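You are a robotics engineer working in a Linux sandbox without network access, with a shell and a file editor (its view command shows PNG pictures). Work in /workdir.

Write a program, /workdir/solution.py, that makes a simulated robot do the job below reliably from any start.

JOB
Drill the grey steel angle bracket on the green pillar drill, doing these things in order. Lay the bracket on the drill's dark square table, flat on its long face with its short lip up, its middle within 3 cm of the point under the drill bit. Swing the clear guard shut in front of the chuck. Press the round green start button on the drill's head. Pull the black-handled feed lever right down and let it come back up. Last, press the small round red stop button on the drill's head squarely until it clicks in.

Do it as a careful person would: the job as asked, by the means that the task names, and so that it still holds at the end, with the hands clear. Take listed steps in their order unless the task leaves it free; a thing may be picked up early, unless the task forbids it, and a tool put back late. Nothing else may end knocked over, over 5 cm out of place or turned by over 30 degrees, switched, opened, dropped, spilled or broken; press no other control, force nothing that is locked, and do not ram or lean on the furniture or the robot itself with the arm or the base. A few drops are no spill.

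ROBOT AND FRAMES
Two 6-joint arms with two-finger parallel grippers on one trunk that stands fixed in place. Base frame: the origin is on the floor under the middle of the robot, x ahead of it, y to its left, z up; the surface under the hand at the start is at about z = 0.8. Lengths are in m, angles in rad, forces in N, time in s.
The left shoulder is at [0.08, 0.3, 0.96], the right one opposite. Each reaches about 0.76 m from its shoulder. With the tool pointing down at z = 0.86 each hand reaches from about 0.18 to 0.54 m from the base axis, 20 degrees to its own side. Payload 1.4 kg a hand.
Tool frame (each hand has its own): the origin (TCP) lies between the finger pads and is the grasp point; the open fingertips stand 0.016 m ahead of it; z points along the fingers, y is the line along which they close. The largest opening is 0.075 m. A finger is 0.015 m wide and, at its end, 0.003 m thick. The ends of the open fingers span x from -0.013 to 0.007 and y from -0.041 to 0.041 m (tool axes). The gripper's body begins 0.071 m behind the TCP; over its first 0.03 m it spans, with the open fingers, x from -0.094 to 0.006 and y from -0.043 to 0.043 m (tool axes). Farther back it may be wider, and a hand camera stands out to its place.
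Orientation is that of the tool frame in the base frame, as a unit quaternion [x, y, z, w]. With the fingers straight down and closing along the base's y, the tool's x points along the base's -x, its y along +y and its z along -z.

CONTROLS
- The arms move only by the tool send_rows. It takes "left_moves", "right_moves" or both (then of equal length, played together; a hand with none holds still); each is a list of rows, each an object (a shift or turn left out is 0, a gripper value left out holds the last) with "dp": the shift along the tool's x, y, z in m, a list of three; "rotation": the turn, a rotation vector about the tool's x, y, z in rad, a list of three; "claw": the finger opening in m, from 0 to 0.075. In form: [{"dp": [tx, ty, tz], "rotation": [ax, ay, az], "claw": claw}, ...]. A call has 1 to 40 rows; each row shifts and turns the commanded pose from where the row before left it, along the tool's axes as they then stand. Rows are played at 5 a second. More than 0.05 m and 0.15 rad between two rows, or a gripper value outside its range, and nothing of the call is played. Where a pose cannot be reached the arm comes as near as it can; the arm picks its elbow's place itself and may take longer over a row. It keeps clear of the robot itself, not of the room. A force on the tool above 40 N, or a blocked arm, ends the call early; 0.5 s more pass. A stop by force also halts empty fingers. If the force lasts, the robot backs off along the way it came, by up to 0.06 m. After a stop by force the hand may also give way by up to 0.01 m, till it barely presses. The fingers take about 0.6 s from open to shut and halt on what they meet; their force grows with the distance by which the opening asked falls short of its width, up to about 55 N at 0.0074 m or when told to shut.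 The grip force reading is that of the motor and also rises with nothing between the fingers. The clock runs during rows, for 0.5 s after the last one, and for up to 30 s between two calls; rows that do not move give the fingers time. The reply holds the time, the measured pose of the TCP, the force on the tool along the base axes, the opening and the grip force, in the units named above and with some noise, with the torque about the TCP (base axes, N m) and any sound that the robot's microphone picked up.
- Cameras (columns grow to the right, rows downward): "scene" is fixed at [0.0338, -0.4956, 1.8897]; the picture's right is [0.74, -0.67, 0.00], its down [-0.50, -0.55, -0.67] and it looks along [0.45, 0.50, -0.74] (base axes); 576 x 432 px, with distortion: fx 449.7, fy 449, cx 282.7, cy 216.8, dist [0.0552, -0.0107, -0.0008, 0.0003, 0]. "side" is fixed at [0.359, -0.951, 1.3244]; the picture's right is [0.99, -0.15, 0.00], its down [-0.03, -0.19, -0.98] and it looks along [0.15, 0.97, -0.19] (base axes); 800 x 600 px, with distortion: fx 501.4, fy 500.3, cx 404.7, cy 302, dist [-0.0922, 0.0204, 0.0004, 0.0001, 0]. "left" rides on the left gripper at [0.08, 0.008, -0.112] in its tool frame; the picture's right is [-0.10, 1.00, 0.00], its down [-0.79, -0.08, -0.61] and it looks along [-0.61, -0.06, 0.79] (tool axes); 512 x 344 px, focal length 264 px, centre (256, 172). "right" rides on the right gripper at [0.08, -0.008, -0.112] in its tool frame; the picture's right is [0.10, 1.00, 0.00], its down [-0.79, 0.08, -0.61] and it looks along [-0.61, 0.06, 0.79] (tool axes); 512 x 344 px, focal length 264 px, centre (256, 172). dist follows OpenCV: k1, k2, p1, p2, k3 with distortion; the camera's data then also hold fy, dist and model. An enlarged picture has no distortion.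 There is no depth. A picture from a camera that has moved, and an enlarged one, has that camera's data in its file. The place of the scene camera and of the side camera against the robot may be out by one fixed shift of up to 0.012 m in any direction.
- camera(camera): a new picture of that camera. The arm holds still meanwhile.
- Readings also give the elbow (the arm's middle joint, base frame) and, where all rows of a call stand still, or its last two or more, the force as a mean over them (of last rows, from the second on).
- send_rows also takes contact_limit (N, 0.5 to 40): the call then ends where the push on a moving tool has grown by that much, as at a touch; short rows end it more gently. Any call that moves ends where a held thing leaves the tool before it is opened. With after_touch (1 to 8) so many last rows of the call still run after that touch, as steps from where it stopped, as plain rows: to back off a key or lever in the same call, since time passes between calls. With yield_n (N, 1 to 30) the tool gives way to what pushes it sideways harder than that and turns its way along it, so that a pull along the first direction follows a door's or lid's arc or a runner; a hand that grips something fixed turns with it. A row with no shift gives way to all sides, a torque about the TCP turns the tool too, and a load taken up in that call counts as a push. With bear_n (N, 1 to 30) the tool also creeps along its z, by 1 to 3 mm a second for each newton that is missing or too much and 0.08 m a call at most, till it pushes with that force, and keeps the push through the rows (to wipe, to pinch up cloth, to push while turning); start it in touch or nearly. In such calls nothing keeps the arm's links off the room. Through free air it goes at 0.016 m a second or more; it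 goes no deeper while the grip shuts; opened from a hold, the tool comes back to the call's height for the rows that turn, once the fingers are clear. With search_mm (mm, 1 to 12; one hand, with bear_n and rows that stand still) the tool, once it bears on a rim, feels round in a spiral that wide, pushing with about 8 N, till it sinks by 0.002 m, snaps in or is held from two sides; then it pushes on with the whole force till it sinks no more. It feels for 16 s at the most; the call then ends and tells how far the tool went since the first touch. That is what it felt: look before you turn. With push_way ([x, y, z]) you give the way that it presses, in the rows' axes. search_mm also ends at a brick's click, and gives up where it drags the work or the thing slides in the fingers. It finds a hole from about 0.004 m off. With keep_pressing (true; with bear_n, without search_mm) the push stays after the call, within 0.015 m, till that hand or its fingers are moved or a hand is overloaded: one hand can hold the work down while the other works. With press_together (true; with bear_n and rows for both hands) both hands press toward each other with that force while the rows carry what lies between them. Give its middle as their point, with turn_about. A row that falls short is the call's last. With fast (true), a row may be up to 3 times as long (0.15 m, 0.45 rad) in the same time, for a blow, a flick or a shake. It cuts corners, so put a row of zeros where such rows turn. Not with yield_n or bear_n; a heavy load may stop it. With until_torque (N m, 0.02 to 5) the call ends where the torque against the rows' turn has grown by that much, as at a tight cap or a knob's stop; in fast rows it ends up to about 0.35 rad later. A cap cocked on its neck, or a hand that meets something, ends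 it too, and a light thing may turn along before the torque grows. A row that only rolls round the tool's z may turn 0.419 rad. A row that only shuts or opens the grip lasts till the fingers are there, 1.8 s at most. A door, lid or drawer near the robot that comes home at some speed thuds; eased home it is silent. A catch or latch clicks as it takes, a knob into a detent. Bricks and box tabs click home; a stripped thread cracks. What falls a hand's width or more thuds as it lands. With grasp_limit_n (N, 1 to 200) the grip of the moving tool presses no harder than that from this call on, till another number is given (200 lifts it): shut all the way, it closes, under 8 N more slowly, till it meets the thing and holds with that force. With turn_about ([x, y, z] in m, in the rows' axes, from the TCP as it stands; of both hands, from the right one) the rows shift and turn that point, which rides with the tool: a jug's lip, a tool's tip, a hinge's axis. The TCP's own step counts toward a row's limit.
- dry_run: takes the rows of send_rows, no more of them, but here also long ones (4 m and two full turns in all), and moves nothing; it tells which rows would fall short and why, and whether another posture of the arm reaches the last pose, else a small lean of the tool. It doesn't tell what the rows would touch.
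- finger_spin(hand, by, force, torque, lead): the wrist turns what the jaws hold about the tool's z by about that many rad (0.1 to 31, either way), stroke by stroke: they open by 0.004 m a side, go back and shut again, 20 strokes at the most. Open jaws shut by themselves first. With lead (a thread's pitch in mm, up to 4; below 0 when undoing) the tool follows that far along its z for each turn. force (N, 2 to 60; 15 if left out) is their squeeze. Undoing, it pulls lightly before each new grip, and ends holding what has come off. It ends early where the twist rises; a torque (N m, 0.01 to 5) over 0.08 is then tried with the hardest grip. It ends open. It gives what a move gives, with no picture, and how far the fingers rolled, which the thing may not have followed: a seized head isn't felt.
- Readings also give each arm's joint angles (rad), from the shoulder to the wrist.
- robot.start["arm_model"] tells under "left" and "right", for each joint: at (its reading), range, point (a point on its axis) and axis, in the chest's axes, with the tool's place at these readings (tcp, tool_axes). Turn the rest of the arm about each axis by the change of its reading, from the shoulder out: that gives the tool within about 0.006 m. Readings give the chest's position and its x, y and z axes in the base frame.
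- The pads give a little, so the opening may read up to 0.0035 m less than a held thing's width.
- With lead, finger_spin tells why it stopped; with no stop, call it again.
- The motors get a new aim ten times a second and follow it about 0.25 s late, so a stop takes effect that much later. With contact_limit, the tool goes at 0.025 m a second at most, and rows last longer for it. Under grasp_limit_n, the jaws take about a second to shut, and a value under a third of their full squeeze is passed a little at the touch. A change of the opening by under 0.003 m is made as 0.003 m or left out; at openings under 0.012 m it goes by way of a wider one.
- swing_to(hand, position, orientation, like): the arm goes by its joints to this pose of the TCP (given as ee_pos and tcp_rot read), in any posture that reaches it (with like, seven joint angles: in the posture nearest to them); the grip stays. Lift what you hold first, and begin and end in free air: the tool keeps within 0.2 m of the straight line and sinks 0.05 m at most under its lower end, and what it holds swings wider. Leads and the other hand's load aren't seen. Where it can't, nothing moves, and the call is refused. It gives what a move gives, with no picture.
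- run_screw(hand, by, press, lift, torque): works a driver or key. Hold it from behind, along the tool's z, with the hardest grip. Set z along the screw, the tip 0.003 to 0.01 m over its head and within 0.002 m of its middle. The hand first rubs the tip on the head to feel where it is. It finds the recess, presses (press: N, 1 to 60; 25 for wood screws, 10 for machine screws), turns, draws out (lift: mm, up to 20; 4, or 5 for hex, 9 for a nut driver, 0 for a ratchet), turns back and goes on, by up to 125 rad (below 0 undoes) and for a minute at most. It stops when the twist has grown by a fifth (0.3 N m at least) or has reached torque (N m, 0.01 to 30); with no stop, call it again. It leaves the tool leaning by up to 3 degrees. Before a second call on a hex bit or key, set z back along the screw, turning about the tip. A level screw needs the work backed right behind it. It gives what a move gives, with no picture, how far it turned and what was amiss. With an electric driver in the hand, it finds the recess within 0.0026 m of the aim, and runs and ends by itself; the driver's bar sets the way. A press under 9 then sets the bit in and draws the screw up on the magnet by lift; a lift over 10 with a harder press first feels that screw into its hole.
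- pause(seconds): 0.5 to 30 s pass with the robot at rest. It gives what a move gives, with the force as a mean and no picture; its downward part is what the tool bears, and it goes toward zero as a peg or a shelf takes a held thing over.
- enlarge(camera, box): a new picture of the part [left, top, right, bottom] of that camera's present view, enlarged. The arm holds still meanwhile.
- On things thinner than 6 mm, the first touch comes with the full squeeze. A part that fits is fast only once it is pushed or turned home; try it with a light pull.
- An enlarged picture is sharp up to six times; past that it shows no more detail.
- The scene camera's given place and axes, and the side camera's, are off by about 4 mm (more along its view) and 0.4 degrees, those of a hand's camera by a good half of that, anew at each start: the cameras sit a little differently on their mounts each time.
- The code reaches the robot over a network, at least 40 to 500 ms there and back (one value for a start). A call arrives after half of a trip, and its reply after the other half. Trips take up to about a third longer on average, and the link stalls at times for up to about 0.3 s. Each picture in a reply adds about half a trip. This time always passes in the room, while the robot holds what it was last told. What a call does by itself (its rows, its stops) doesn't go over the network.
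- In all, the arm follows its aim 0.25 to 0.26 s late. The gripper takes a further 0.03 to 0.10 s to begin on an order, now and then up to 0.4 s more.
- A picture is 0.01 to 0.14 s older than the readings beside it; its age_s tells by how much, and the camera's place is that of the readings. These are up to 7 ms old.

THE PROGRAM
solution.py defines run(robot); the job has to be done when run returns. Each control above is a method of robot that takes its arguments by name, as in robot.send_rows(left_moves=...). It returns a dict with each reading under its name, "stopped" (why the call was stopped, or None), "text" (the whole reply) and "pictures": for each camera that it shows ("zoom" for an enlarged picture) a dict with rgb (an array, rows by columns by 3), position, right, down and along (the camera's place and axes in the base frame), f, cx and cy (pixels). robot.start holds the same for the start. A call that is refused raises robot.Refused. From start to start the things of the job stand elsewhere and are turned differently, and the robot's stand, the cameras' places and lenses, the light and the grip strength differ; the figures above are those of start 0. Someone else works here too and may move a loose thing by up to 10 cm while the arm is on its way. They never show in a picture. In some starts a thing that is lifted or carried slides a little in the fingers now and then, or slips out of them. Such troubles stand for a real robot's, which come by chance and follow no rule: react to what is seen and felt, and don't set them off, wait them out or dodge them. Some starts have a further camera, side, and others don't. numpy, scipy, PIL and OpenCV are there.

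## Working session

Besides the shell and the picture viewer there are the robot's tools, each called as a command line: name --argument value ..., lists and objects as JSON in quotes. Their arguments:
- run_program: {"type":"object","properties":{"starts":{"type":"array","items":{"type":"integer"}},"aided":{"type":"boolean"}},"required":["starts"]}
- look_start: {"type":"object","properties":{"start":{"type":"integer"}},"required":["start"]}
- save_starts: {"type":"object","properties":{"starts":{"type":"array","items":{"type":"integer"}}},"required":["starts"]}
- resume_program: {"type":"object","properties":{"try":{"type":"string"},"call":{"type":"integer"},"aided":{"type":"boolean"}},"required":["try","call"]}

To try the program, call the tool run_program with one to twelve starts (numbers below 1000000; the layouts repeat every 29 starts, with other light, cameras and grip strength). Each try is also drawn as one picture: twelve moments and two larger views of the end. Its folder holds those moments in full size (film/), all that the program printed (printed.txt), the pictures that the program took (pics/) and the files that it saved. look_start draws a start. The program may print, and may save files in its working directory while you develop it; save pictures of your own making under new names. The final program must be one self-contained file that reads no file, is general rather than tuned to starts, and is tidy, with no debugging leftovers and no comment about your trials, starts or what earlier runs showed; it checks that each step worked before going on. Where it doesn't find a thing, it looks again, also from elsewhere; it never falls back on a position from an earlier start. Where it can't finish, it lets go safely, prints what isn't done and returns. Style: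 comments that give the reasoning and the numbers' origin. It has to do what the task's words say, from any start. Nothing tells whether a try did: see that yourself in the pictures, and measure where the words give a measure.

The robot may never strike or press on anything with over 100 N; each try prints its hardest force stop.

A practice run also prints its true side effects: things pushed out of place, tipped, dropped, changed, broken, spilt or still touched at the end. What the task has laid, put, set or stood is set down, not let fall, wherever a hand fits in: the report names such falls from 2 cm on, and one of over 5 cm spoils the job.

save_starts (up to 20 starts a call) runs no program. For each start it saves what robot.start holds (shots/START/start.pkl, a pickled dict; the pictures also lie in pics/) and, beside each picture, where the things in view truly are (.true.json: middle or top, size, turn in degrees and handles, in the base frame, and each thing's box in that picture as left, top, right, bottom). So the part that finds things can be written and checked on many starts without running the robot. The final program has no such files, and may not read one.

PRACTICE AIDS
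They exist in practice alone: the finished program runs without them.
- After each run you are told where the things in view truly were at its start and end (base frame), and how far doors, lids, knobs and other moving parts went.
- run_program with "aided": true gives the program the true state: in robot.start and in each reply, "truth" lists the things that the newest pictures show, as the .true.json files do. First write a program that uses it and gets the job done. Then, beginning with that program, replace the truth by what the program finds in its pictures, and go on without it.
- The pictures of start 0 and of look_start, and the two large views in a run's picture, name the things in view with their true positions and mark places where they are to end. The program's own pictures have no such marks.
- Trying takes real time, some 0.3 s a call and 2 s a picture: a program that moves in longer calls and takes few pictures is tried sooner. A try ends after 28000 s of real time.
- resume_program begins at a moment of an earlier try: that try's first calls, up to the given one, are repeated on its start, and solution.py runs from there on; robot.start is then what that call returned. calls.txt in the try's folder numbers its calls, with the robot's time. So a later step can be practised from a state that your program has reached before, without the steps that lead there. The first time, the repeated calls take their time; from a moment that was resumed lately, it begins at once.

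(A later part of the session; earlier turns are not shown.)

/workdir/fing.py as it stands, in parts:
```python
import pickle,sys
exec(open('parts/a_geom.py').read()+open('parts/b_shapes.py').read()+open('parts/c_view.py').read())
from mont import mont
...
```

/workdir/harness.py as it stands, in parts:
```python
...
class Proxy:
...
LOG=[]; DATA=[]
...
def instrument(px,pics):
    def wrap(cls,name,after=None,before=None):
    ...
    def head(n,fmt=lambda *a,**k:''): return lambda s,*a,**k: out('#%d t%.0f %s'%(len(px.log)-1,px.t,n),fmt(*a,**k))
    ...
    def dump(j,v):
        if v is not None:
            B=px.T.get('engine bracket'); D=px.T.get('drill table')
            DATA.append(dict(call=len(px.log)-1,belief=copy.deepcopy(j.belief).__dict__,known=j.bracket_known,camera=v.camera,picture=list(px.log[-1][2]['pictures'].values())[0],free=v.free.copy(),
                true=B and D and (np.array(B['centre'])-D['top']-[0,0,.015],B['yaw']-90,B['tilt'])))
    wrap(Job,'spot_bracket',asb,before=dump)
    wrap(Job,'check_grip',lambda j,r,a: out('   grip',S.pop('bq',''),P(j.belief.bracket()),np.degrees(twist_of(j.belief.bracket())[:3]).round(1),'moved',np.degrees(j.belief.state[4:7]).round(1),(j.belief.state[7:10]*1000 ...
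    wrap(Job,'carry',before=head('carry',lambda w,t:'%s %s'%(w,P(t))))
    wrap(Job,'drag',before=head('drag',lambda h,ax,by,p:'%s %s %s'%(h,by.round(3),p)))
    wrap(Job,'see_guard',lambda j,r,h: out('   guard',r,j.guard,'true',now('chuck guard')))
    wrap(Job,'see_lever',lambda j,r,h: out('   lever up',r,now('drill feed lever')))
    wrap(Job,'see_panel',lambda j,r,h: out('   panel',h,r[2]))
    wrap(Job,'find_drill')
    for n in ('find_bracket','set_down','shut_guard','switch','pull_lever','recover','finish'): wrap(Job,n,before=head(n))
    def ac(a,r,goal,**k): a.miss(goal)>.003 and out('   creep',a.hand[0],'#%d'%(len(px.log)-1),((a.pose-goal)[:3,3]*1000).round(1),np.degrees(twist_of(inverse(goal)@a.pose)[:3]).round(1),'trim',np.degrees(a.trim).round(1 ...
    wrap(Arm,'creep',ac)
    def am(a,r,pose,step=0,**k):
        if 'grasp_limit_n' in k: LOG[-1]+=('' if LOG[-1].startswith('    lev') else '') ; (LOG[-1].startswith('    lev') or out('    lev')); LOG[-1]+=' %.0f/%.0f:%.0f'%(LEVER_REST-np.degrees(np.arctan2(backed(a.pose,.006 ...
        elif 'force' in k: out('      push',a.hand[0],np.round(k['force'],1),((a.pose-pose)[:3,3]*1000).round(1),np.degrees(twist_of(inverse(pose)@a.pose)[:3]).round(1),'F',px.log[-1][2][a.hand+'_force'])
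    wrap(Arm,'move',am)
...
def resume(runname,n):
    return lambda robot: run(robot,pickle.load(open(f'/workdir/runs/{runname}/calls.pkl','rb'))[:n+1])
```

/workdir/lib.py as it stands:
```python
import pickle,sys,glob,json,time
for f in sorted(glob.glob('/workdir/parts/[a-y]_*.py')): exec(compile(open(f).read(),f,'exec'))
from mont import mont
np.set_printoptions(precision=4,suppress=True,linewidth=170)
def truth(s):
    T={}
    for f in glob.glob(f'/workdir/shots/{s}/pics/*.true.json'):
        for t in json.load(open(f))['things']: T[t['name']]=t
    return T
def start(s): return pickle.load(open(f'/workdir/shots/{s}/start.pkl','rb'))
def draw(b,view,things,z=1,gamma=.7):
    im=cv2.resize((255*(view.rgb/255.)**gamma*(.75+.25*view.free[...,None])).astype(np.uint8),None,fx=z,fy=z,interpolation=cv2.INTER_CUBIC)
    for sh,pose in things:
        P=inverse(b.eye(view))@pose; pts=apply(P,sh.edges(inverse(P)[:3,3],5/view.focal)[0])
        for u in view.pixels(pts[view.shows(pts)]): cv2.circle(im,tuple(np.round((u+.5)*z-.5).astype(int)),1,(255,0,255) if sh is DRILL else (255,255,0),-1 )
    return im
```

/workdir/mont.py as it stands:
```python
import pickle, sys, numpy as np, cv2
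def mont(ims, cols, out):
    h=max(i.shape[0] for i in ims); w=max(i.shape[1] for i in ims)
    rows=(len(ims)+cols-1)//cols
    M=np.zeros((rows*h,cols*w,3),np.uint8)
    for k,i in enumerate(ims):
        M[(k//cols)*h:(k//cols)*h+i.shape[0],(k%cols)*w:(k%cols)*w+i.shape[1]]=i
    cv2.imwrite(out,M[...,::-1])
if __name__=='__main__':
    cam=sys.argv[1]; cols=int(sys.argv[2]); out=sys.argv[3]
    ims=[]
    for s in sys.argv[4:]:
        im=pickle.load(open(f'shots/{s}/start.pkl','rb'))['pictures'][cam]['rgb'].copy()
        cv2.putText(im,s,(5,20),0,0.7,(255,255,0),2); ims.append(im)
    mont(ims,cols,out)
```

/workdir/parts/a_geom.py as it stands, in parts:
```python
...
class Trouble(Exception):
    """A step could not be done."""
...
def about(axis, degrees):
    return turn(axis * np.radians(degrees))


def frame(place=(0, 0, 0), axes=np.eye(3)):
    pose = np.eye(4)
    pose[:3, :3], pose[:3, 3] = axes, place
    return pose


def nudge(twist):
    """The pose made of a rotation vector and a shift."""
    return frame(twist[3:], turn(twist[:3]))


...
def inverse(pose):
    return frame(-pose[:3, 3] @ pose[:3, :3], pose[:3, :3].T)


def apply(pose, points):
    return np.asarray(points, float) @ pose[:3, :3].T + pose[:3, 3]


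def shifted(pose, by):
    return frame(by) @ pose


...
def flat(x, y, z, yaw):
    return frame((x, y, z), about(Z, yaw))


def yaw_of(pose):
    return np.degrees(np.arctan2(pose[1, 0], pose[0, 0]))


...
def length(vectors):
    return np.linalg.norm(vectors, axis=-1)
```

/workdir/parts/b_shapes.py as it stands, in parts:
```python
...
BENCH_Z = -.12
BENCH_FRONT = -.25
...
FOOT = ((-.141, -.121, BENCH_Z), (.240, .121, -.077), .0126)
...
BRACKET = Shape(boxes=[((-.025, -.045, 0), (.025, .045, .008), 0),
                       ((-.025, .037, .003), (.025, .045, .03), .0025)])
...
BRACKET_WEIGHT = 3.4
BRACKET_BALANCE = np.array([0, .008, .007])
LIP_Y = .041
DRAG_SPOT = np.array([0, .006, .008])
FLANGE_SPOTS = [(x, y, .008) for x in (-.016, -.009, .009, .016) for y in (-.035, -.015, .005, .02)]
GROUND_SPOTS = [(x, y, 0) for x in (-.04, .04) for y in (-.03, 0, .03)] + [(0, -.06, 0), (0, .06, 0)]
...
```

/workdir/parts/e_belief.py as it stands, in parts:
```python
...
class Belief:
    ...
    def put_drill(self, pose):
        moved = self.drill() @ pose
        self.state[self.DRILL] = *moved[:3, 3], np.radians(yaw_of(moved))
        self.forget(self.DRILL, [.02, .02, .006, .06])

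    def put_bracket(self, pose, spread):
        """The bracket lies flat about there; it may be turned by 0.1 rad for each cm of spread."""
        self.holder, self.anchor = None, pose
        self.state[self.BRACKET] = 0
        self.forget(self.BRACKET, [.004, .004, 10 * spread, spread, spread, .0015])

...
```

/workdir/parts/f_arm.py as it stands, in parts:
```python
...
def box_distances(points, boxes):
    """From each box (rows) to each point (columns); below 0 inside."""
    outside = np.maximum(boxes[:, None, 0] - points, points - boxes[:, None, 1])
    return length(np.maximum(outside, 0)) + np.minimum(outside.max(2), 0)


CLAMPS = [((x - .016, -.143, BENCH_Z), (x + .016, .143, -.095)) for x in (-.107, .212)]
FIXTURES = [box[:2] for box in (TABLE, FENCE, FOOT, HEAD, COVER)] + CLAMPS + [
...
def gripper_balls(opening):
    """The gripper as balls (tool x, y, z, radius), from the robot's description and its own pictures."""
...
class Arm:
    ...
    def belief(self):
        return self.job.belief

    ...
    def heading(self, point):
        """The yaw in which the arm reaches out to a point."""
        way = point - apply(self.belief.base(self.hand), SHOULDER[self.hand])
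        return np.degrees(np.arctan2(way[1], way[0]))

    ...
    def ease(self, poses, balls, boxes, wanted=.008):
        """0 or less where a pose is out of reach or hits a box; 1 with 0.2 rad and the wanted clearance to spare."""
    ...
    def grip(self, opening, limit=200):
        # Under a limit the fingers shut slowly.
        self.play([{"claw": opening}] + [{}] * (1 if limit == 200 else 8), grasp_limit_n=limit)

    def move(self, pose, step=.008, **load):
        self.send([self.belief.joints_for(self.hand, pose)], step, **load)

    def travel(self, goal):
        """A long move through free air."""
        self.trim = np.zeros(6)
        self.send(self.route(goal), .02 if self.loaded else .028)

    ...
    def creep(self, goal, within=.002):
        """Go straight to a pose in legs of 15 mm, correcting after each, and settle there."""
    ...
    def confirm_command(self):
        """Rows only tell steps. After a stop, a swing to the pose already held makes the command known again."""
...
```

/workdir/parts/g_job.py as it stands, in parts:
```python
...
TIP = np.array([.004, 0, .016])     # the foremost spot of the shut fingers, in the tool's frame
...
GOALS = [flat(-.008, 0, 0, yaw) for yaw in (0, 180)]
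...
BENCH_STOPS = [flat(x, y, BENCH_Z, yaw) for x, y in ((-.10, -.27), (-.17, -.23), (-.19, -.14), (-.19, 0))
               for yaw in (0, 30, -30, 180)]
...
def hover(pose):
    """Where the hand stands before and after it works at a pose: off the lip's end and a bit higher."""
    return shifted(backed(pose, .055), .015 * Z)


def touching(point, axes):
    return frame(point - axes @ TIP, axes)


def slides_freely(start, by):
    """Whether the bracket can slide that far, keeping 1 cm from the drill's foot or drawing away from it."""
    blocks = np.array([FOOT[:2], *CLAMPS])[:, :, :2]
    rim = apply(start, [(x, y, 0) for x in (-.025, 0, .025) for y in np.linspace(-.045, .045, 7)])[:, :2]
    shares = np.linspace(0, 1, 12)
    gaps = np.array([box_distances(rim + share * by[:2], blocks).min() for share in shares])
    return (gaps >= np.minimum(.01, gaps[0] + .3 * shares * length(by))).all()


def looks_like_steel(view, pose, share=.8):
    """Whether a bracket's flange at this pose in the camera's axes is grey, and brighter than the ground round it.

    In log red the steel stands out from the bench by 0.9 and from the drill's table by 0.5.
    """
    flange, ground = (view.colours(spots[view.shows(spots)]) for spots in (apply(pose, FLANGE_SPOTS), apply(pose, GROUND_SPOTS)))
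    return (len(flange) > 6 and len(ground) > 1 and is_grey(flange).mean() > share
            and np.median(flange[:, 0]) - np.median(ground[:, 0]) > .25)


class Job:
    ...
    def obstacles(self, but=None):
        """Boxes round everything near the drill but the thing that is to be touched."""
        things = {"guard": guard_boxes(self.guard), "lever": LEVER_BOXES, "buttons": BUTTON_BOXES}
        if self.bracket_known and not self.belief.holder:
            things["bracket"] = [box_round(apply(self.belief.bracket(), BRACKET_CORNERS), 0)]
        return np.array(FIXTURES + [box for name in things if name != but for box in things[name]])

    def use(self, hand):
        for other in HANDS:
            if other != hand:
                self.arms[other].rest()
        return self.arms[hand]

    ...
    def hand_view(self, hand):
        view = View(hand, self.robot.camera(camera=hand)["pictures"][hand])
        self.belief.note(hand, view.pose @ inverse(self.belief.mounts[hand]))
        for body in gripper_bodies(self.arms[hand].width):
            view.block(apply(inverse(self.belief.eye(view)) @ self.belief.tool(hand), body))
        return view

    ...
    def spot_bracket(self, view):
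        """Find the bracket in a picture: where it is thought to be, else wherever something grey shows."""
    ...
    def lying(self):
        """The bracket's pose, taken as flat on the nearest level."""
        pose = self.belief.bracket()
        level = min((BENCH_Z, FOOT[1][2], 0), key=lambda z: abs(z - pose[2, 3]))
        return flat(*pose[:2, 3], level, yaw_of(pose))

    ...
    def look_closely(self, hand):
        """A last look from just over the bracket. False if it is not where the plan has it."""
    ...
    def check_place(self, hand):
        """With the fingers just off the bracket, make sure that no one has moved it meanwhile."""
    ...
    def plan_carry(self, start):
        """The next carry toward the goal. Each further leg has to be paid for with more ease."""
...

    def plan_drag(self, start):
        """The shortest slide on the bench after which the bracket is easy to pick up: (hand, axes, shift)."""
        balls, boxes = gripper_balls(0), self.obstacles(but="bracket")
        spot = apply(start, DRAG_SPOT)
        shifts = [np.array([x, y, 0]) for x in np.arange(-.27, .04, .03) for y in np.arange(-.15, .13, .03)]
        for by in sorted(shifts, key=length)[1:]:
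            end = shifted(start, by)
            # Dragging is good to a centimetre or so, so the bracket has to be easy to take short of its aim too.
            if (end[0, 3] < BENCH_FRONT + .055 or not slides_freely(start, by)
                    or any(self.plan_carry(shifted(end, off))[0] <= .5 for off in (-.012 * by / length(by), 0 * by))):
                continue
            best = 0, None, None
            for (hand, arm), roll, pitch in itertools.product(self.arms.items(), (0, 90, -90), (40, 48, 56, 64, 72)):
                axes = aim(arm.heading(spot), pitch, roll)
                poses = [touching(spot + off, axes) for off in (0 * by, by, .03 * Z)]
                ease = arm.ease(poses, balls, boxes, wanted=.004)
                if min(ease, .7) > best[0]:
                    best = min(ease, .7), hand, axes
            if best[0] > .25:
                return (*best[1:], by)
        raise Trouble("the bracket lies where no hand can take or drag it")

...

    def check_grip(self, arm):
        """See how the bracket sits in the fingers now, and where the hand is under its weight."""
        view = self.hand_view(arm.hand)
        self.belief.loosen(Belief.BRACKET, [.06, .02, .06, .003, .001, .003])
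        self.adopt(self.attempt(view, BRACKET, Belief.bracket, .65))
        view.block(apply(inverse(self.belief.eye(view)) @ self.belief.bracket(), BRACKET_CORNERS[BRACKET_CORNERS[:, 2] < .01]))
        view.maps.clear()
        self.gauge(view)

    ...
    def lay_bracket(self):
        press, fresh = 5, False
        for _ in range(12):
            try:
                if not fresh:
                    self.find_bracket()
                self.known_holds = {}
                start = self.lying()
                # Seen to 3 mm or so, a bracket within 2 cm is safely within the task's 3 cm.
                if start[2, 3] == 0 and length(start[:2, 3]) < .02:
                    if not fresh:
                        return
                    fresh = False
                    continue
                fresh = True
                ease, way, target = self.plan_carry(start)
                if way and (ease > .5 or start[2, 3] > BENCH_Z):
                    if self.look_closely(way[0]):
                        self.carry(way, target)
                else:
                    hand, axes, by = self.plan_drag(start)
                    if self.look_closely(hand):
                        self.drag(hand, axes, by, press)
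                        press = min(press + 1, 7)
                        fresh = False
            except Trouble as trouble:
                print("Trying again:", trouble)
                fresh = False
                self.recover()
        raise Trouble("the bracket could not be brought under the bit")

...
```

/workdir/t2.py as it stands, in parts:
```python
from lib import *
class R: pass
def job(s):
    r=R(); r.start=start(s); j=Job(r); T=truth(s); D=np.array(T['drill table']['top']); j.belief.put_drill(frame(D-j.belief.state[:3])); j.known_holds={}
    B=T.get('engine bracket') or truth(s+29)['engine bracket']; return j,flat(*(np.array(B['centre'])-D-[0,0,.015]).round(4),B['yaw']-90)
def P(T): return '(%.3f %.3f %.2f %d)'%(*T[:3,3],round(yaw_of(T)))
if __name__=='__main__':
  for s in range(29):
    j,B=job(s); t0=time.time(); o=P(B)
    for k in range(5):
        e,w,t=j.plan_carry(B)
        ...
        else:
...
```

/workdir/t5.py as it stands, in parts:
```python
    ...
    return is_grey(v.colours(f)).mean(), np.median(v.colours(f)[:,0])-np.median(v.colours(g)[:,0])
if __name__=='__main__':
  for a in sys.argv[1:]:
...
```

resume_program --try "015_start3" --call 11 --aided true

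```text
start 3: the program ran to its end; ended at 105 s after 57 calls; force stops 0; side effects: none; picture: runs/017_start3/film.png
truly, at the start (base frame, m): engine bracket middle [0.754, -0.18, 0.815], turned 90.0 degrees; drill table top [0.65, 0.05, 0.92], turned -90.0 degrees; chuck guard middle [0.633, 0.167, 1.076], turned to 90.0 degrees (shut 0.0, open 100.0); pillar drill start button middle [0.576, 0.078, 1.25], slid to -0.0 (shut 0.0, open 0.004); drill feed lever middle [0.591, -0.039, 1.305], turned to -0.0 degrees (shut 0.0, open 100.0); pillar drill stop button middle [0.576, 0.022, 1.25], slid to -0.0 (shut 0.0, open 0.004); wire wheel start button middle [0.581, -0.56, 0.86], slid to -0.0 (shut 0.0, open 0.004); hand tools drawer middle [0.603, -0.15, 0.659], slid to 0.0 (shut 0.0, open 0.359); drill chuck middle [0.65, 0.05, 1.069], turned to 0.0 degrees (shut 0.0, open 360.0); pressed parts bin middle [0.67, 0.62, 0.84], turned -90.0 degrees; drill quill middle [0.65, 0.05, 1.143], slid to -0.0 (shut 0.0, open 0.08)
truly, at the end (base frame, m): engine bracket middle [0.753, -0.18, 0.815], turned 90.0 degrees; drill table top [0.65, 0.05, 0.92], turned -90.0 degrees; chuck guard middle [0.633, 0.167, 1.076], turned to 90.0 degrees (shut 0.0, open 100.0); pillar drill start button middle [0.576, 0.078, 1.25], slid to -0.0 (shut 0.0, open 0.004); drill feed lever middle [0.591, -0.039, 1.305], turned to -0.0 degrees (shut 0.0, open 100.0); pillar drill stop button middle [0.576, 0.022, 1.25], slid to -0.0 (shut 0.0, open 0.004); shop rag middle [0.893, -0.285, 0.805], its own corners [[0.949, -0.342, 0.801], [0.951, -0.335, 0.802], [0.947, -0.333, 0.804], [0.933, -0.339, 0.806]], 33% lying open; hand tools drawer middle [0.603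, -0.15, 0.659], slid to 0.0 (shut 0.0, open 0.359); drill chuck middle [0.65, 0.05, 1.069], turned to 0.0 degrees (shut 0.0, open 360.0); drill quill middle [0.65, 0.05, 1.143], slid to -0.0 (shut 0.0, open 0.08); wire wheel start button middle [0.581, -0.56, 0.86], slid to -0.0 (shut 0.0, open 0.004)
truly, parts that move: chuck guard turns from 0 (shut) to 100 (open) degrees: 90 at the start, 90 to 90 on the way, 90 at the end; pillar drill start button slides from 0 (shut) to 4 (open) mm: -0 at the start, -0 to -0 on the way, -0 at the end; drill feed lever turns from 0 (shut) to 100 (open) degrees: -0 at the start, -0 to -0 on the way, -0 at the end; pillar drill stop button slides from 0 (shut) to 4 (open) mm: -0 at the start, -0 to -0 on the way, -0 at the end; wire wheel start button slides from 0 (shut) to 4 (open) mm: -0 at the start, -0 to -0 on the way, -0 at the end; hand tools drawer slides from 0 (shut) to 359 (open) mm: 0 at the start, 0 to 0 on the way, 0 at the end; drill chuck turns from 0 (shut) to 360 (open) degrees: 0 at the start, 0 to 0 on the way, 0 at the end; drill quill slides from 0 (shut) to 80 (open) mm: -0 at the start, -0 to -0 on the way, -0 at the end
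7 0.4 ['the right hand was stopped: stopped in row 2 (right hand): the arm was blocked (hand on so'] [-0.001  0.     0.   ]
10 0 ['the right hand was stopped: stopped in row 7 (right hand): the arm was blocked (hand on so'] [0. 0. 0.]
10 0.4 ['the right hand was stopped: stopped in row 7 (right hand): the arm was blocked (hand on so'] [0. 0. 0.]
13 0.4 ['the right hand was stopped: stopped in row 9 (right hand): the arm was blocked (hand on so'] [0. 0. 0.]
['g_job.py", line 476, in lay_bracket', '  File "solution.py", line 20, in drag', 'KeyError']
calls 69 t 105.0 cpu 8
```

```bash
cd /workdir && cat > t4.py <<'E'
from t2 import *
for s in (1,3,12,15,22,24,26,28):
    j,B=job(s); balls,boxes=gripper_balls(0),j.obstacles('bracket'); arm=j.arms['right']; o=[]
    for name,spot in (('mid',(0,.006,.008)),('hook',(.029,.006,.004))):
        p=apply(B,spot); o.append(name)
        for roll in (0,45,-45,90,-90):
            ok=[pitch for pitch in range(24,76,2) if arm.ease([touching(p+d,aim(arm.heading(p),pitch,roll)) for d in (0*Z,.02*Z)],balls,boxes,.002)>.05]
            o.append('r%d:%s'%(roll,'%d-%d'%(ok[0],ok[-1]) if ok else '-'))
    print(s,P(B),*o)
E
python3 t4.py
```

```text
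1 (-0.029 -0.176 -0.12 0) mid r0:36-54 r45:32-60 r-45:- r90:34-64 r-90:- hook r0:42-52 r45:38-60 r-45:- r90:50-62 r-90:-
3 (0.104 -0.230 -0.12 0) mid r0:54-54 r45:52-60 r-45:52-60 r90:46-64 r-90:46-64 hook r0:- r45:60-60 r-45:60-60 r90:54-62 r-90:54-62
12 (-0.058 -0.172 -0.12 0) mid r0:30-54 r45:26-60 r-45:52-60 r90:24-64 r-90:44-54 hook r0:36-52 r45:32-60 r-45:- r90:34-62 r-90:-
15 (-0.036 -0.177 -0.12 0) mid r0:34-54 r45:30-60 r-45:- r90:30-64 r-90:- hook r0:40-52 r45:38-60 r-45:- r90:46-62 r-90:-
22 (0.098 -0.229 -0.12 0) mid r0:52-54 r45:50-60 r-45:50-60 r90:44-64 r-90:44-64 hook r0:- r45:58-60 r-45:58-60 r90:52-62 r-90:52-62
24 (-0.141 -0.165 -0.12 0) mid r0:24-74 r45:24-74 r-45:24-62 r90:24-64 r-90:24-64 hook r0:24-52 r45:24-60 r-45:40-60 r90:24-62 r-90:26-62
26 (-0.089 -0.186 -0.12 0) mid r0:24-54 r45:24-60 r-45:24-60 r90:24-64 r-90:24-64 hook r0:24-52 r45:24-60 r-45:40-60 r90:24-62 r-90:38-62
28 (0.112 -0.170 -0.12 0) mid r0:- r45:60-60 r-45:- r90:54-64 r-90:- hook r0:- r45:- r-45:- r90:- r-90:-
```

```bash
cd /workdir && cat > solution.py <<'E'
import sys; sys.path.insert(0,'/workdir')
import harness, lib
from lib import *
def drag(self,hand,axes,by,press):
    px=self.robot; arm=self.use(hand)
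    def true(): return np.array(px.T['engine bracket']['centre'])
    for roll,pitch,spot,press,ff in ((90,58,(.004,.006,.008),6,0),(45,58,(.004,.006,.008),6,0),(90,50,(.004,.006,.008),5,.25),(0,53,(.0,.006,.008),6,0),(90,56,(.031,.006,.003),4,0),(45,58,(.031,.006,.003),4,0),(0,50,(.0,.006,.008),5,0)):
        p=apply(self.lying(),spot); axes=aim(arm.heading(p),pitch,roll)
        arm.grip(.075); arm.travel(touching(p + (-.02,0,.06), axes)); self.spot_bracket(self.hand_view(hand)); t0=true()
        by=np.array([-.02,0,0]); start = touching(apply(self.lying(), spot), axes)
        arm.grip(0); arm.creep(shifted(start, .008 * Z)); arm.trim = np.zeros(6); o=[]
        try:
            arm.move(start, force=-press * Z,step=.02,settle=False)
            for leg in (.5,1):
                pose=shifted(start,by*leg); arm.move(pose,force=-press*Z+ff*(press+3.4)*by/length(by),step=.02,settle=False)
                o+=[((arm.pose-pose)[:3,3]*1000).round(),px.log[-1][2]['right_force']]
        except Trouble as t: o.append(str(t)[40:90])
        lifted = frame(arm.pose[:3, 3], axes); arm.move(lifted, step=.015); arm.move(shifted(lifted, .04 * Z), step=.015); arm.confirm_command()
        self.hand_view(hand); print(roll,pitch,spot[0],press,ff,*o,((true()-t0)*1000).round())
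        self.belief.put_bracket(shifted(self.lying(),true()-t0),.008)
    raise KeyError
lib.Job.drag=drag
run=harness.resume('015_start3',11)
E
```

```text
(no output)
```

resume_program --try "015_start3" --call 11 --aided true

```text
start 3: the program ran to its end; ended at 179 s after 108 calls; force stops 0; side effects: none; picture: runs/018_start3/film.png
truly, at the start (base frame, m): engine bracket middle [0.754, -0.18, 0.815], turned 90.0 degrees; drill table top [0.65, 0.05, 0.92], turned -90.0 degrees; chuck guard middle [0.633, 0.167, 1.076], turned to 90.0 degrees (shut 0.0, open 100.0); pillar drill start button middle [0.576, 0.078, 1.25], slid to -0.0 (shut 0.0, open 0.004); drill feed lever middle [0.591, -0.039, 1.305], turned to -0.0 degrees (shut 0.0, open 100.0); pillar drill stop button middle [0.576, 0.022, 1.25], slid to -0.0 (shut 0.0, open 0.004); wire wheel start button middle [0.581, -0.56, 0.86], slid to -0.0 (shut 0.0, open 0.004); hand tools drawer middle [0.603, -0.15, 0.659], slid to 0.0 (shut 0.0, open 0.359); drill chuck middle [0.65, 0.05, 1.069], turned to 0.0 degrees (shut 0.0, open 360.0); pressed parts bin middle [0.67, 0.62, 0.84], turned -90.0 degrees; drill quill middle [0.65, 0.05, 1.143], slid to -0.0 (shut 0.0, open 0.08)
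truly, at the end (base frame, m): engine bracket middle [0.716, -0.184, 0.815], turned 87.0 degrees; drill table top [0.65, 0.05, 0.92], turned -90.0 degrees; chuck guard middle [0.633, 0.167, 1.076], turned to 90.0 degrees (shut 0.0, open 100.0); pillar drill start button middle [0.576, 0.078, 1.25], slid to -0.0 (shut 0.0, open 0.004); drill feed lever middle [0.591, -0.039, 1.305], turned to -0.0 degrees (shut 0.0, open 100.0); pillar drill stop button middle [0.576, 0.022, 1.25], slid to -0.0 (shut 0.0, open 0.004); hand tools drawer middle [0.603, -0.15, 0.659], slid to 0.0 (shut 0.0, open 0.359); shop rag middle [0.893, -0.285, 0.805], its own corners [[0.949, -0.342, 0.801], [0.951, -0.335, 0.802], [0.947, -0.333, 0.804], [0.933, -0.339, 0.806]], 33% lying open; drill chuck middle [0.65, 0.05, 1.069], turned to 0.0 degrees (shut 0.0, open 360.0); drill quill middle [0.65, 0.05, 1.143], slid to -0.0 (shut 0.0, open 0.08); wire wheel start button middle [0.581, -0.56, 0.86], slid to -0.0 (shut 0.0, open 0.004)
truly, parts that move: chuck guard turns from 0 (shut) to 100 (open) degrees: 90 at the start, 90 to 90 on the way, 90 at the end; pillar drill start button slides from 0 (shut) to 4 (open) mm: -0 at the start, -0 to -0 on the way, -0 at the end; drill feed lever turns from 0 (shut) to 100 (open) degrees: -0 at the start, -0 to -0 on the way, -0 at the end; pillar drill stop button slides from 0 (shut) to 4 (open) mm: -0 at the start, -0 to -0 on the way, -0 at the end; wire wheel start button slides from 0 (shut) to 4 (open) mm: -0 at the start, -0 to -0 on the way, -0 at the end; hand tools drawer slides from 0 (shut) to 359 (open) mm: 0 at the start, 0 to 0 on the way, 0 at the end; drill chuck turns from 0 (shut) to 360 (open) degrees: 0 at the start, 0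 to 0 on the way, 0 at the end; drill quill slides from 0 (shut) to 80 (open) mm: -0 at the start, -0 to -0 on the way, -0 at the end
90 58 0.004 6 0 [ 2.  1. -2.] [5.5, 0.8, 2.6] [ 3. -1. -3.] [7.1, 1.1, 2.7] [-6. -1.  0.]
45 58 0.004 6 0 [ 5. -2.  0.] [9.2, 1.4, 3.3] [ 4. -2.  0.] [7.7, 0.5, 3.9] [0. 0. 0.]
90 50 0.004 5 0.25 [-1.  3. -2.] [7.6, -0.2, 3.9] [-0.  2. -3.] [5.5, 0.3, 4.3] [-1.  0.  0.]
0 53 0.0 6 0 [ 3.  0. -1.] [8.1, 1.2, 5.3] [ 4. -1. -1.] [10.4, 1.8, 4.8] [-1.  0.  0.]
90 56 0.031 4 0 [5. 0. 3.] [11.3, 1.2, 0.5] [ 5. -0.  2.] [9.5, 0.7, 1.3] [-13.  -1.   0.]
45 58 0.031 4 0 [ 7. -1.  4.] [10.3, 1.1, 2.5] [ 7. -2.  4.] [10.5, 1.0, 0.8] [-15.  -1.   0.]
0 50 0.0 5 0 [5. 1. 0.] [8.1, 1.1, 4.8] [ 4. -0. -0.] [7.2, 0.5, 4.7] [-1.  0.  0.]
['g_job.py", line 476, in lay_bracket', '  File "solution.py", line 21, in drag', 'KeyError']
calls 120 t 178.4 cpu 13
```

```bash
cd /workdir && cat > solution.py <<'E'
import sys; sys.path.insert(0,'/workdir')
import harness, lib
from lib import *
def drag(self,hand,axes,by,press):
    px=self.robot; arm=self.use(hand)
    def true(): return np.array(px.T['engine bracket']['centre'])
    for roll,pitch,by,press in ((90,58,(0,-.03,0),6),(90,58,(0,.03,0),9),(0,53,(0,-.03,0),6),(45,58,(0,.03,0),6),(90,58,(-.02,0,0),10),(0,53,(-.02,0,0),10),(45,58,(-.02,0,0),10)):
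        spot=(0.002,.006,.008); by=np.array(by)
        p=apply(self.lying(),spot); axes=aim(arm.heading(p),pitch,roll)
        arm.grip(.075); arm.travel(touching(p + (-.02,0,.06), axes)); self.spot_bracket(self.hand_view(hand)); t0=true()
        start = touching(apply(self.lying(), spot), axes)
        arm.grip(0); arm.creep(shifted(start, .008 * Z)); arm.trim = np.zeros(6); o=[]; pull=np.zeros(3)
        try:
            for f in np.linspace(0,press,5)[1:]: arm.move(start, force=-f * Z,step=.045,settle=False)
            for leg in (.33,.67,1):
                pose=shifted(start,by*leg); arm.move(pose,force=pull-press*Z,step=.045,settle=False)
                pull+=150*(pose-arm.pose)[:3,3]*(1,1,0)
                o+=[((arm.pose-pose)[:3,3]*1000).round()]
            o+=[px.log[-1][2]['right_force']]
        except Trouble as t: o.append(str(t)[40:90])
        lifted = frame(arm.pose[:3, 3], axes); arm.move(lifted, step=.015); arm.move(shifted(lifted, .04 * Z), step=.015); arm.confirm_command()
        self.hand_view(hand); print(roll,pitch,by,press,*o,((true()-t0)*1000).round())
        self.belief.put_bracket(shifted(self.lying(),true()-t0),.008)
    raise KeyError
lib.Job.drag=drag
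run=harness.resume('015_start3',11)
E
```

```text
(no output)
```

resume_program --try "015_start3" --call 11 --aided true

```text
start 3: the program ran to its end; ended at 188 s after 126 calls; force stops 1, the hardest at 40 N; side effects: none; picture: runs/019_start3/film.png
truly, at the start (base frame, m): engine bracket middle [0.754, -0.18, 0.815], turned 90.0 degrees; drill table top [0.65, 0.05, 0.92], turned -90.0 degrees; chuck guard middle [0.633, 0.167, 1.076], turned to 90.0 degrees (shut 0.0, open 100.0); pillar drill start button middle [0.576, 0.078, 1.25], slid to -0.0 (shut 0.0, open 0.004); drill feed lever middle [0.591, -0.039, 1.305], turned to -0.0 degrees (shut 0.0, open 100.0); pillar drill stop button middle [0.576, 0.022, 1.25], slid to -0.0 (shut 0.0, open 0.004); wire wheel start button middle [0.581, -0.56, 0.86], slid to -0.0 (shut 0.0, open 0.004); hand tools drawer middle [0.603, -0.15, 0.659], slid to 0.0 (shut 0.0, open 0.359); drill chuck middle [0.65, 0.05, 1.069], turned to 0.0 degrees (shut 0.0, open 360.0); pressed parts bin middle [0.67, 0.62, 0.84], turned -90.0 degrees; drill quill middle [0.65, 0.05, 1.143], slid to -0.0 (shut 0.0, open 0.08)
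truly, at the end (base frame, m): engine bracket middle [0.752, -0.188, 0.815], turned 90.0 degrees; drill table top [0.65, 0.05, 0.92], turned -90.0 degrees; chuck guard middle [0.633, 0.167, 1.076], turned to 90.0 degrees (shut 0.0, open 100.0); pillar drill start button middle [0.576, 0.078, 1.25], slid to -0.0 (shut 0.0, open 0.004); drill feed lever middle [0.591, -0.039, 1.305], turned to -0.0 degrees (shut 0.0, open 100.0); pillar drill stop button middle [0.576, 0.022, 1.25], slid to -0.0 (shut 0.0, open 0.004); shop rag middle [0.893, -0.285, 0.805], its own corners [[0.949, -0.342, 0.801], [0.951, -0.335, 0.802], [0.947, -0.333, 0.804], [0.933, -0.339, 0.806]], 33% lying open; hand tools drawer middle [0.603, -0.15, 0.659], slid to 0.0 (shut 0.0, open 0.359); drill chuck middle [0.65, 0.05, 1.069], turned to 0.0 degrees (shut 0.0, open 360.0); drill quill middle [0.65, 0.05, 1.143], slid to -0.0 (shut 0.0, open 0.08); wire wheel start button middle [0.581, -0.56, 0.86], slid to -0.0 (shut 0.0, open 0.004)
truly, parts that move: chuck guard turns from 0 (shut) to 100 (open) degrees: 90 at the start, 90 to 90 on the way, 90 at the end; pillar drill start button slides from 0 (shut) to 4 (open) mm: -0 at the start, -0 to -0 on the way, -0 at the end; drill feed lever turns from 0 (shut) to 100 (open) degrees: -0 at the start, -0 to -0 on the way, -0 at the end; pillar drill stop button slides from 0 (shut) to 4 (open) mm: -0 at the start, -0 to -0 on the way, -0 at the end; wire wheel start button slides from 0 (shut) to 4 (open) mm: -0 at the start, -0 to -0 on the way, -0 at the end; hand tools drawer slides from 0 (shut) to 359 (open) mm: 0 at the start, 0 to 0 on the way, 0 at the end; drill chuck turns from 0 (shut) to 360 (open) degrees: 0 at the start, 0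 to 0 on the way, 0 at the end; drill quill slides from 0 (shut) to 80 (open) mm: -0 at the start, -0 to -0 on the way, -0 at the end
90 58 [ 0.   -0.03  0.  ] 6 [-3.  7. -3.] [-0. -3. -3.] [ 0. -2. -2.] [1.0, 0.6, 5.4] [ 0. -4.  0.]
90 58 [0.   0.03 0.  ] 9 ow 1 (right hand): the arm was blocked (hand on so [0. 0. 0.]
0 53 [ 0.   -0.03  0.  ] 6 [-0.  4. -2.] [-0.  7. -3.] [ 0. 12. -4.] [4.1, 3.9, 5.2] [-1. -5.  0.]
45 58 [0.   0.03 0.  ] 6 [-1. -5. -0.] [-3.  2. -0.] [-2. -2.  0.] [-8.2, -1.0, 6.6] [0. 0. 0.]
90 58 [-0.02  0.    0.  ] 10 ow 1 (right hand): the arm was blocked (hand on so [0. 0. 0.]
0 53 [-0.02  0.    0.  ] 10 ow 1 (right hand): the force on the tool passed it [0. 0. 0.]
45 58 [-0.02  0.    0.  ] 10 ow 1 (right hand): the arm was blocked (hand on so [0. 0. 0.]
['g_job.py", line 476, in lay_bracket', '  File "solution.py", line 24, in drag', 'KeyError']
calls 138 t 188.2 cpu 14
```

```bash
cd /workdir && python3 - <<'E'
p='parts/b_shapes.py'; s=open(p).read()
s=s.replace('''DRAG_SPOT = np.array([0, .006, .008])
''','''# Where a fingertip may push it: a spot at the foot of a face, and the direction into that face.
PUSH_SPOTS = [(np.array([side * .025, y, 0]), -side * X) for side in (1, -1) for y in (-.033, -.012, .008, .021)] + [
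    (np.array([0, side * .045, 0]), -side * Y) for side in (1, -1)]
# A push that passes the balance point at this distance turns the bracket as much as it shifts it.
FRICTION_RADIUS = .038
''')
s=s.replace("BRACKET_BALANCE = np.array([0, .008, .007])\n","BRACKET_BALANCE = np.array([0, .008, .007])\n")
open(p,'w').write(s)
p='parts/f_arm.py'; s=open(p).read()
s=s.replace("((x - .016, -.143, BENCH_Z), (x + .016, .143, -.095))","((x - .013, -.143, BENCH_Z), (x + .013, .143, -.095))")
open(p,'w').write(s)
p='parts/g_job.py'; s=open(p).read()
a=s.index('def slides_freely('); b=s.index('def looks_like_steel(')
s=s[:a]+'''def pushed(start, spot, way):
    """The bracket's poses, 1 cm of the fingertip's way apart, as it is pushed at a spot (in its own axes)."""
    blocks = np.array([FOOT[:2], *CLAMPS])[:, :, :2]
    rim = [(x, y, 0) for x in (-.025, -.012, 0, .012, .025) for y in np.linspace(-.045, .045, 7)]

    def gap(pose):
        return box_distances(apply(pose, rim)[:, :2], blocks).min()

    lever = (spot - BRACKET_BALANCE) * (1, 1, 0)
    spin = np.cross(lever, way) / FRICTION_RADIUS ** 2
    twist = np.r_[spin, way] * .0025 / length(way + np.cross(spin, lever))
    step = frame(BRACKET_BALANCE) @ nudge(twist) @ frame(-BRACKET_BALANCE)
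    poses, least = [start], min(gap(start), 0) - 1e-4
    while len(poses) <= 24:
        pose = poses[-1] @ step
        if gap(pose) < least:
            # Against the drill's foot it is shoved aside, unless it runs into it head on.
            out = max((X, -X, Y, -Y), key=lambda out: gap(shifted(pose, .003 * out)))
            pose = shifted(pose, (least - gap(pose)) * out)
            if out @ pose[:3, :3] @ way < -.5:
                break
        if pose[0, 3] < min(BENCH_FRONT + .05, start[0, 3]):
            break
        poses.append(pose)
    return poses[::4]


def astray(pose):
    """How far a bracket on the bench is from the good places, counting a wrong turn as up to 5 cm."""
    return min(length((pose - stop)[:2, 3]) for stop in BENCH_STOPS) + .05 * abs(np.sin(np.radians(yaw_of(pose) - 15)))


'''+s[b:]
a=s.index('    def plan_drag('); b=s.index('    def check_grip(')
s=s[:a]+'''    def push_poses(self, spot, normal, slide):
        """A hand and its poses that push the bracket through the poses of a slide; None if there are none.

        Pressing on top and dragging would only skid, so the tip goes down beside a face. Behind a
        far face, the slanting finger bears on its upper edge, which holds as well.
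        """
        balls, boxes = gripper_balls(0), self.obstacles(but="bracket")
        path = [apply(slide[0], spot - .01 * normal)] + [apply(pose, spot - .004 * normal) for pose in slide[1:]]
        lip = np.array([BRACKET.boxes[1][:2]])
        for (hand, arm), pitch, roll in itertools.product(self.arms.items(), (44, 36, 50, 56, 62), (0, 45, 90, -45, -90)):
            poses = [touching(point + .002 * Z, aim(arm.heading(path[0]), pitch, roll)) for point in path]
            if arm.ease([poses[0], poses[-1], shifted(poses[0], .025 * Z)], balls, boxes, wanted=.004) > .15:
                off_lip = box_distances(apply(inverse(slide[0]) @ poses[0], balls[:, :3]), lip) - balls[:, 3]
                if spot[1] > LIP_Y or off_lip.min() > .003:
                    return hand, poses
        return None

    def plan_push(self, start):
        """A push after which the bracket is easy to pick up, or else the one that brings it nearest to that."""
        pushes = []
        for (spot, normal), slant in itertools.product(PUSH_SPOTS, (0, 14, -14)):
            slide = pushed(start, spot, about(Z, slant) @ normal)
            pushes += [(spot, normal, slide[:count]) for count in range(3, len(slide) + 1)]
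        pushes.sort(key=lambda push: astray(push[2][-1]))
        # A push falls short by a centimetre at times, so the bracket has to be easy to take there too.
        finishing = (push for push in pushes if all(self.plan_carry(pose)[0] > .5 for pose in push[2][-2:]))
        for spot, normal, slide in itertools.chain(finishing, pushes):
            plan = self.push_poses(spot, normal, slide)
            if plan:
                return plan[0], slide, plan[1]
        raise Trouble("the bracket lies where no hand can take or push it")

    def push(self, hand, slide, poses):
        arm = self.use(hand)
        arm.travel(hover(shifted(poses[0], .02 * Z)))
        self.check_place(hand)
        poses = [shifted(pose, (self.lying() - slide[0])[:3, 3]) for pose in poses]
        arm.grip(0)
        arm.creep(shifted(poses[0], .035 * Z), within=.004)
        arm.creep(shifted(poses[0], .014 * Z), within=.003)
        arm.trim = np.zeros(6)
        # 3.5 N keeps the tip down at the 8 mm face. The arm gives about 1 mm to 0.12 N,
        # so what it falls short is made up by force; the bracket slides at 2 or 3 N.
        force = -3.5 * Z
        for pose in poses + poses[-1:]:
            arm.move(pose, step=.012, force=force)
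            force = np.clip(force + 120 * (pose - arm.pose)[:3, 3] * (1, 1, 0), -5, 5)
        self.belief.put_bracket(slide[-1], .008)
        # First a little way back, so as not to lift the bracket's edge.
        clear = shifted(frame(arm.pose[:3, 3], poses[-1][:3, :3]), .3 * (poses[-2] - poses[-1])[:3, 3])
        arm.move(clear, step=.015)
        arm.move(shifted(clear, .04 * Z), step=.015)
        arm.grip(.075)

'''+s[b:]
s=s.replace('''                    hand, axes, by = self.plan_drag(start)
                    if self.look_closely(hand):
                        self.drag(hand, axes, by, press)
                        press = min(press + 1, 7)
                        fresh = False
''','''                    hand, slide, poses = self.plan_push(start)
                    if self.look_closely(hand):
                        self.push(hand, slide, poses)
                        fresh = False
''').replace("press, fresh = 5, False","fresh = False")
open(p,'w').write(s)
s=open('harness.py').read()
s=s.replace("    wrap(Job,'drag',before=head('drag',lambda h,ax,by,p:'%s %s %s'%(h,by.round(3),p)))","    wrap(Job,'push',before=head('push',lambda h,sl,ps:'%s at %s %dcm to %s p%.0f r%.0f'%(h,apply(inverse(sl[0])@ps[0],TIP)[:2].round(3),len(sl)-1,P(sl[-1]),np.degrees(np.arccos(-ps[0][2,2])),np.degrees(np.arctan2(ps[0][2,1],-ps[0][2,0])))))")
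s=s.replace("        elif 'force' in k: out(","        elif 'force' in k and k['force'][2]<0: (LOG[-1].startswith('    lag') or out('    lag')); LOG[-1]+=' %d,%d,%d'%tuple(((a.pose-pose)[:3,3]*1000).round())\n        elif 'force' in k: out(")
open('harness.py','w').write(s)
E
cat > t2.py <<'E'
from lib import *
import lib
class R: pass
def job(s):
    r=R(); r.start=start(s); j=Job(r); T=truth(s); D=np.array(T['drill table']['top']); j.belief.put_drill(frame(D-j.belief.state[:3])); j.known_holds={}
    B=T.get('engine bracket') or truth(s+29)['engine bracket']; return j,flat(*(np.array(B['centre'])-D-[0,0,.015]).round(4),B['yaw']-90)
def P(T): return ('(%.3f %.3f %d)'%(*T[:2,3],round(yaw_of(T)))).replace('0.','.')
def sim(a):
    s,d=a; j,B=job(s); B=shifted(B,(d[0],d[1],0))@flat(0,0,0,d[2]); t0=time.time(); o=P(B); n=0
    for k in range(9):
        e,w,t=j.plan_carry(B)
        if w and (e>.5 or B[2,3]>BENCH_Z+.001):
            o+=' %s%d/%d %.1f'%(w[0][0],w[1],w[2],e)+'BTG'[int(t[2,3]==0)+any(t is g for g in GOALS)]; B=t
            if any(t is g for g in GOALS): break
        else:
            try: h,sl,ps=j.plan_push(B)
            except Trouble: o+=' FAIL'; break
            n+=1; B=sl[-1]; o+=' PUSH%s %d,%d %dcm p%d r%d %s'%(h[0],*(apply(inverse(sl[0])@ps[0],TIP)[:2]*1000),len(sl)-1,np.degrees(np.arccos(-ps[0][2,2])).round(),np.degrees(np.arctan2(ps[0][2,1],-ps[0][2,0])).round(),P(B))
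    else: o+=' STUCK'
    return s,n,o,time.time()-t0
if __name__=='__main__':
    import multiprocessing as mp
    for s,n,o,t in mp.Pool().map(sim,[(s,(0,0,0)) for s in range(29)]):
        if n: print(s,o,'%.0fs'%t)
E
nproc; OMP_NUM_THREADS=1 python3 t2.py
```

```text
2
```

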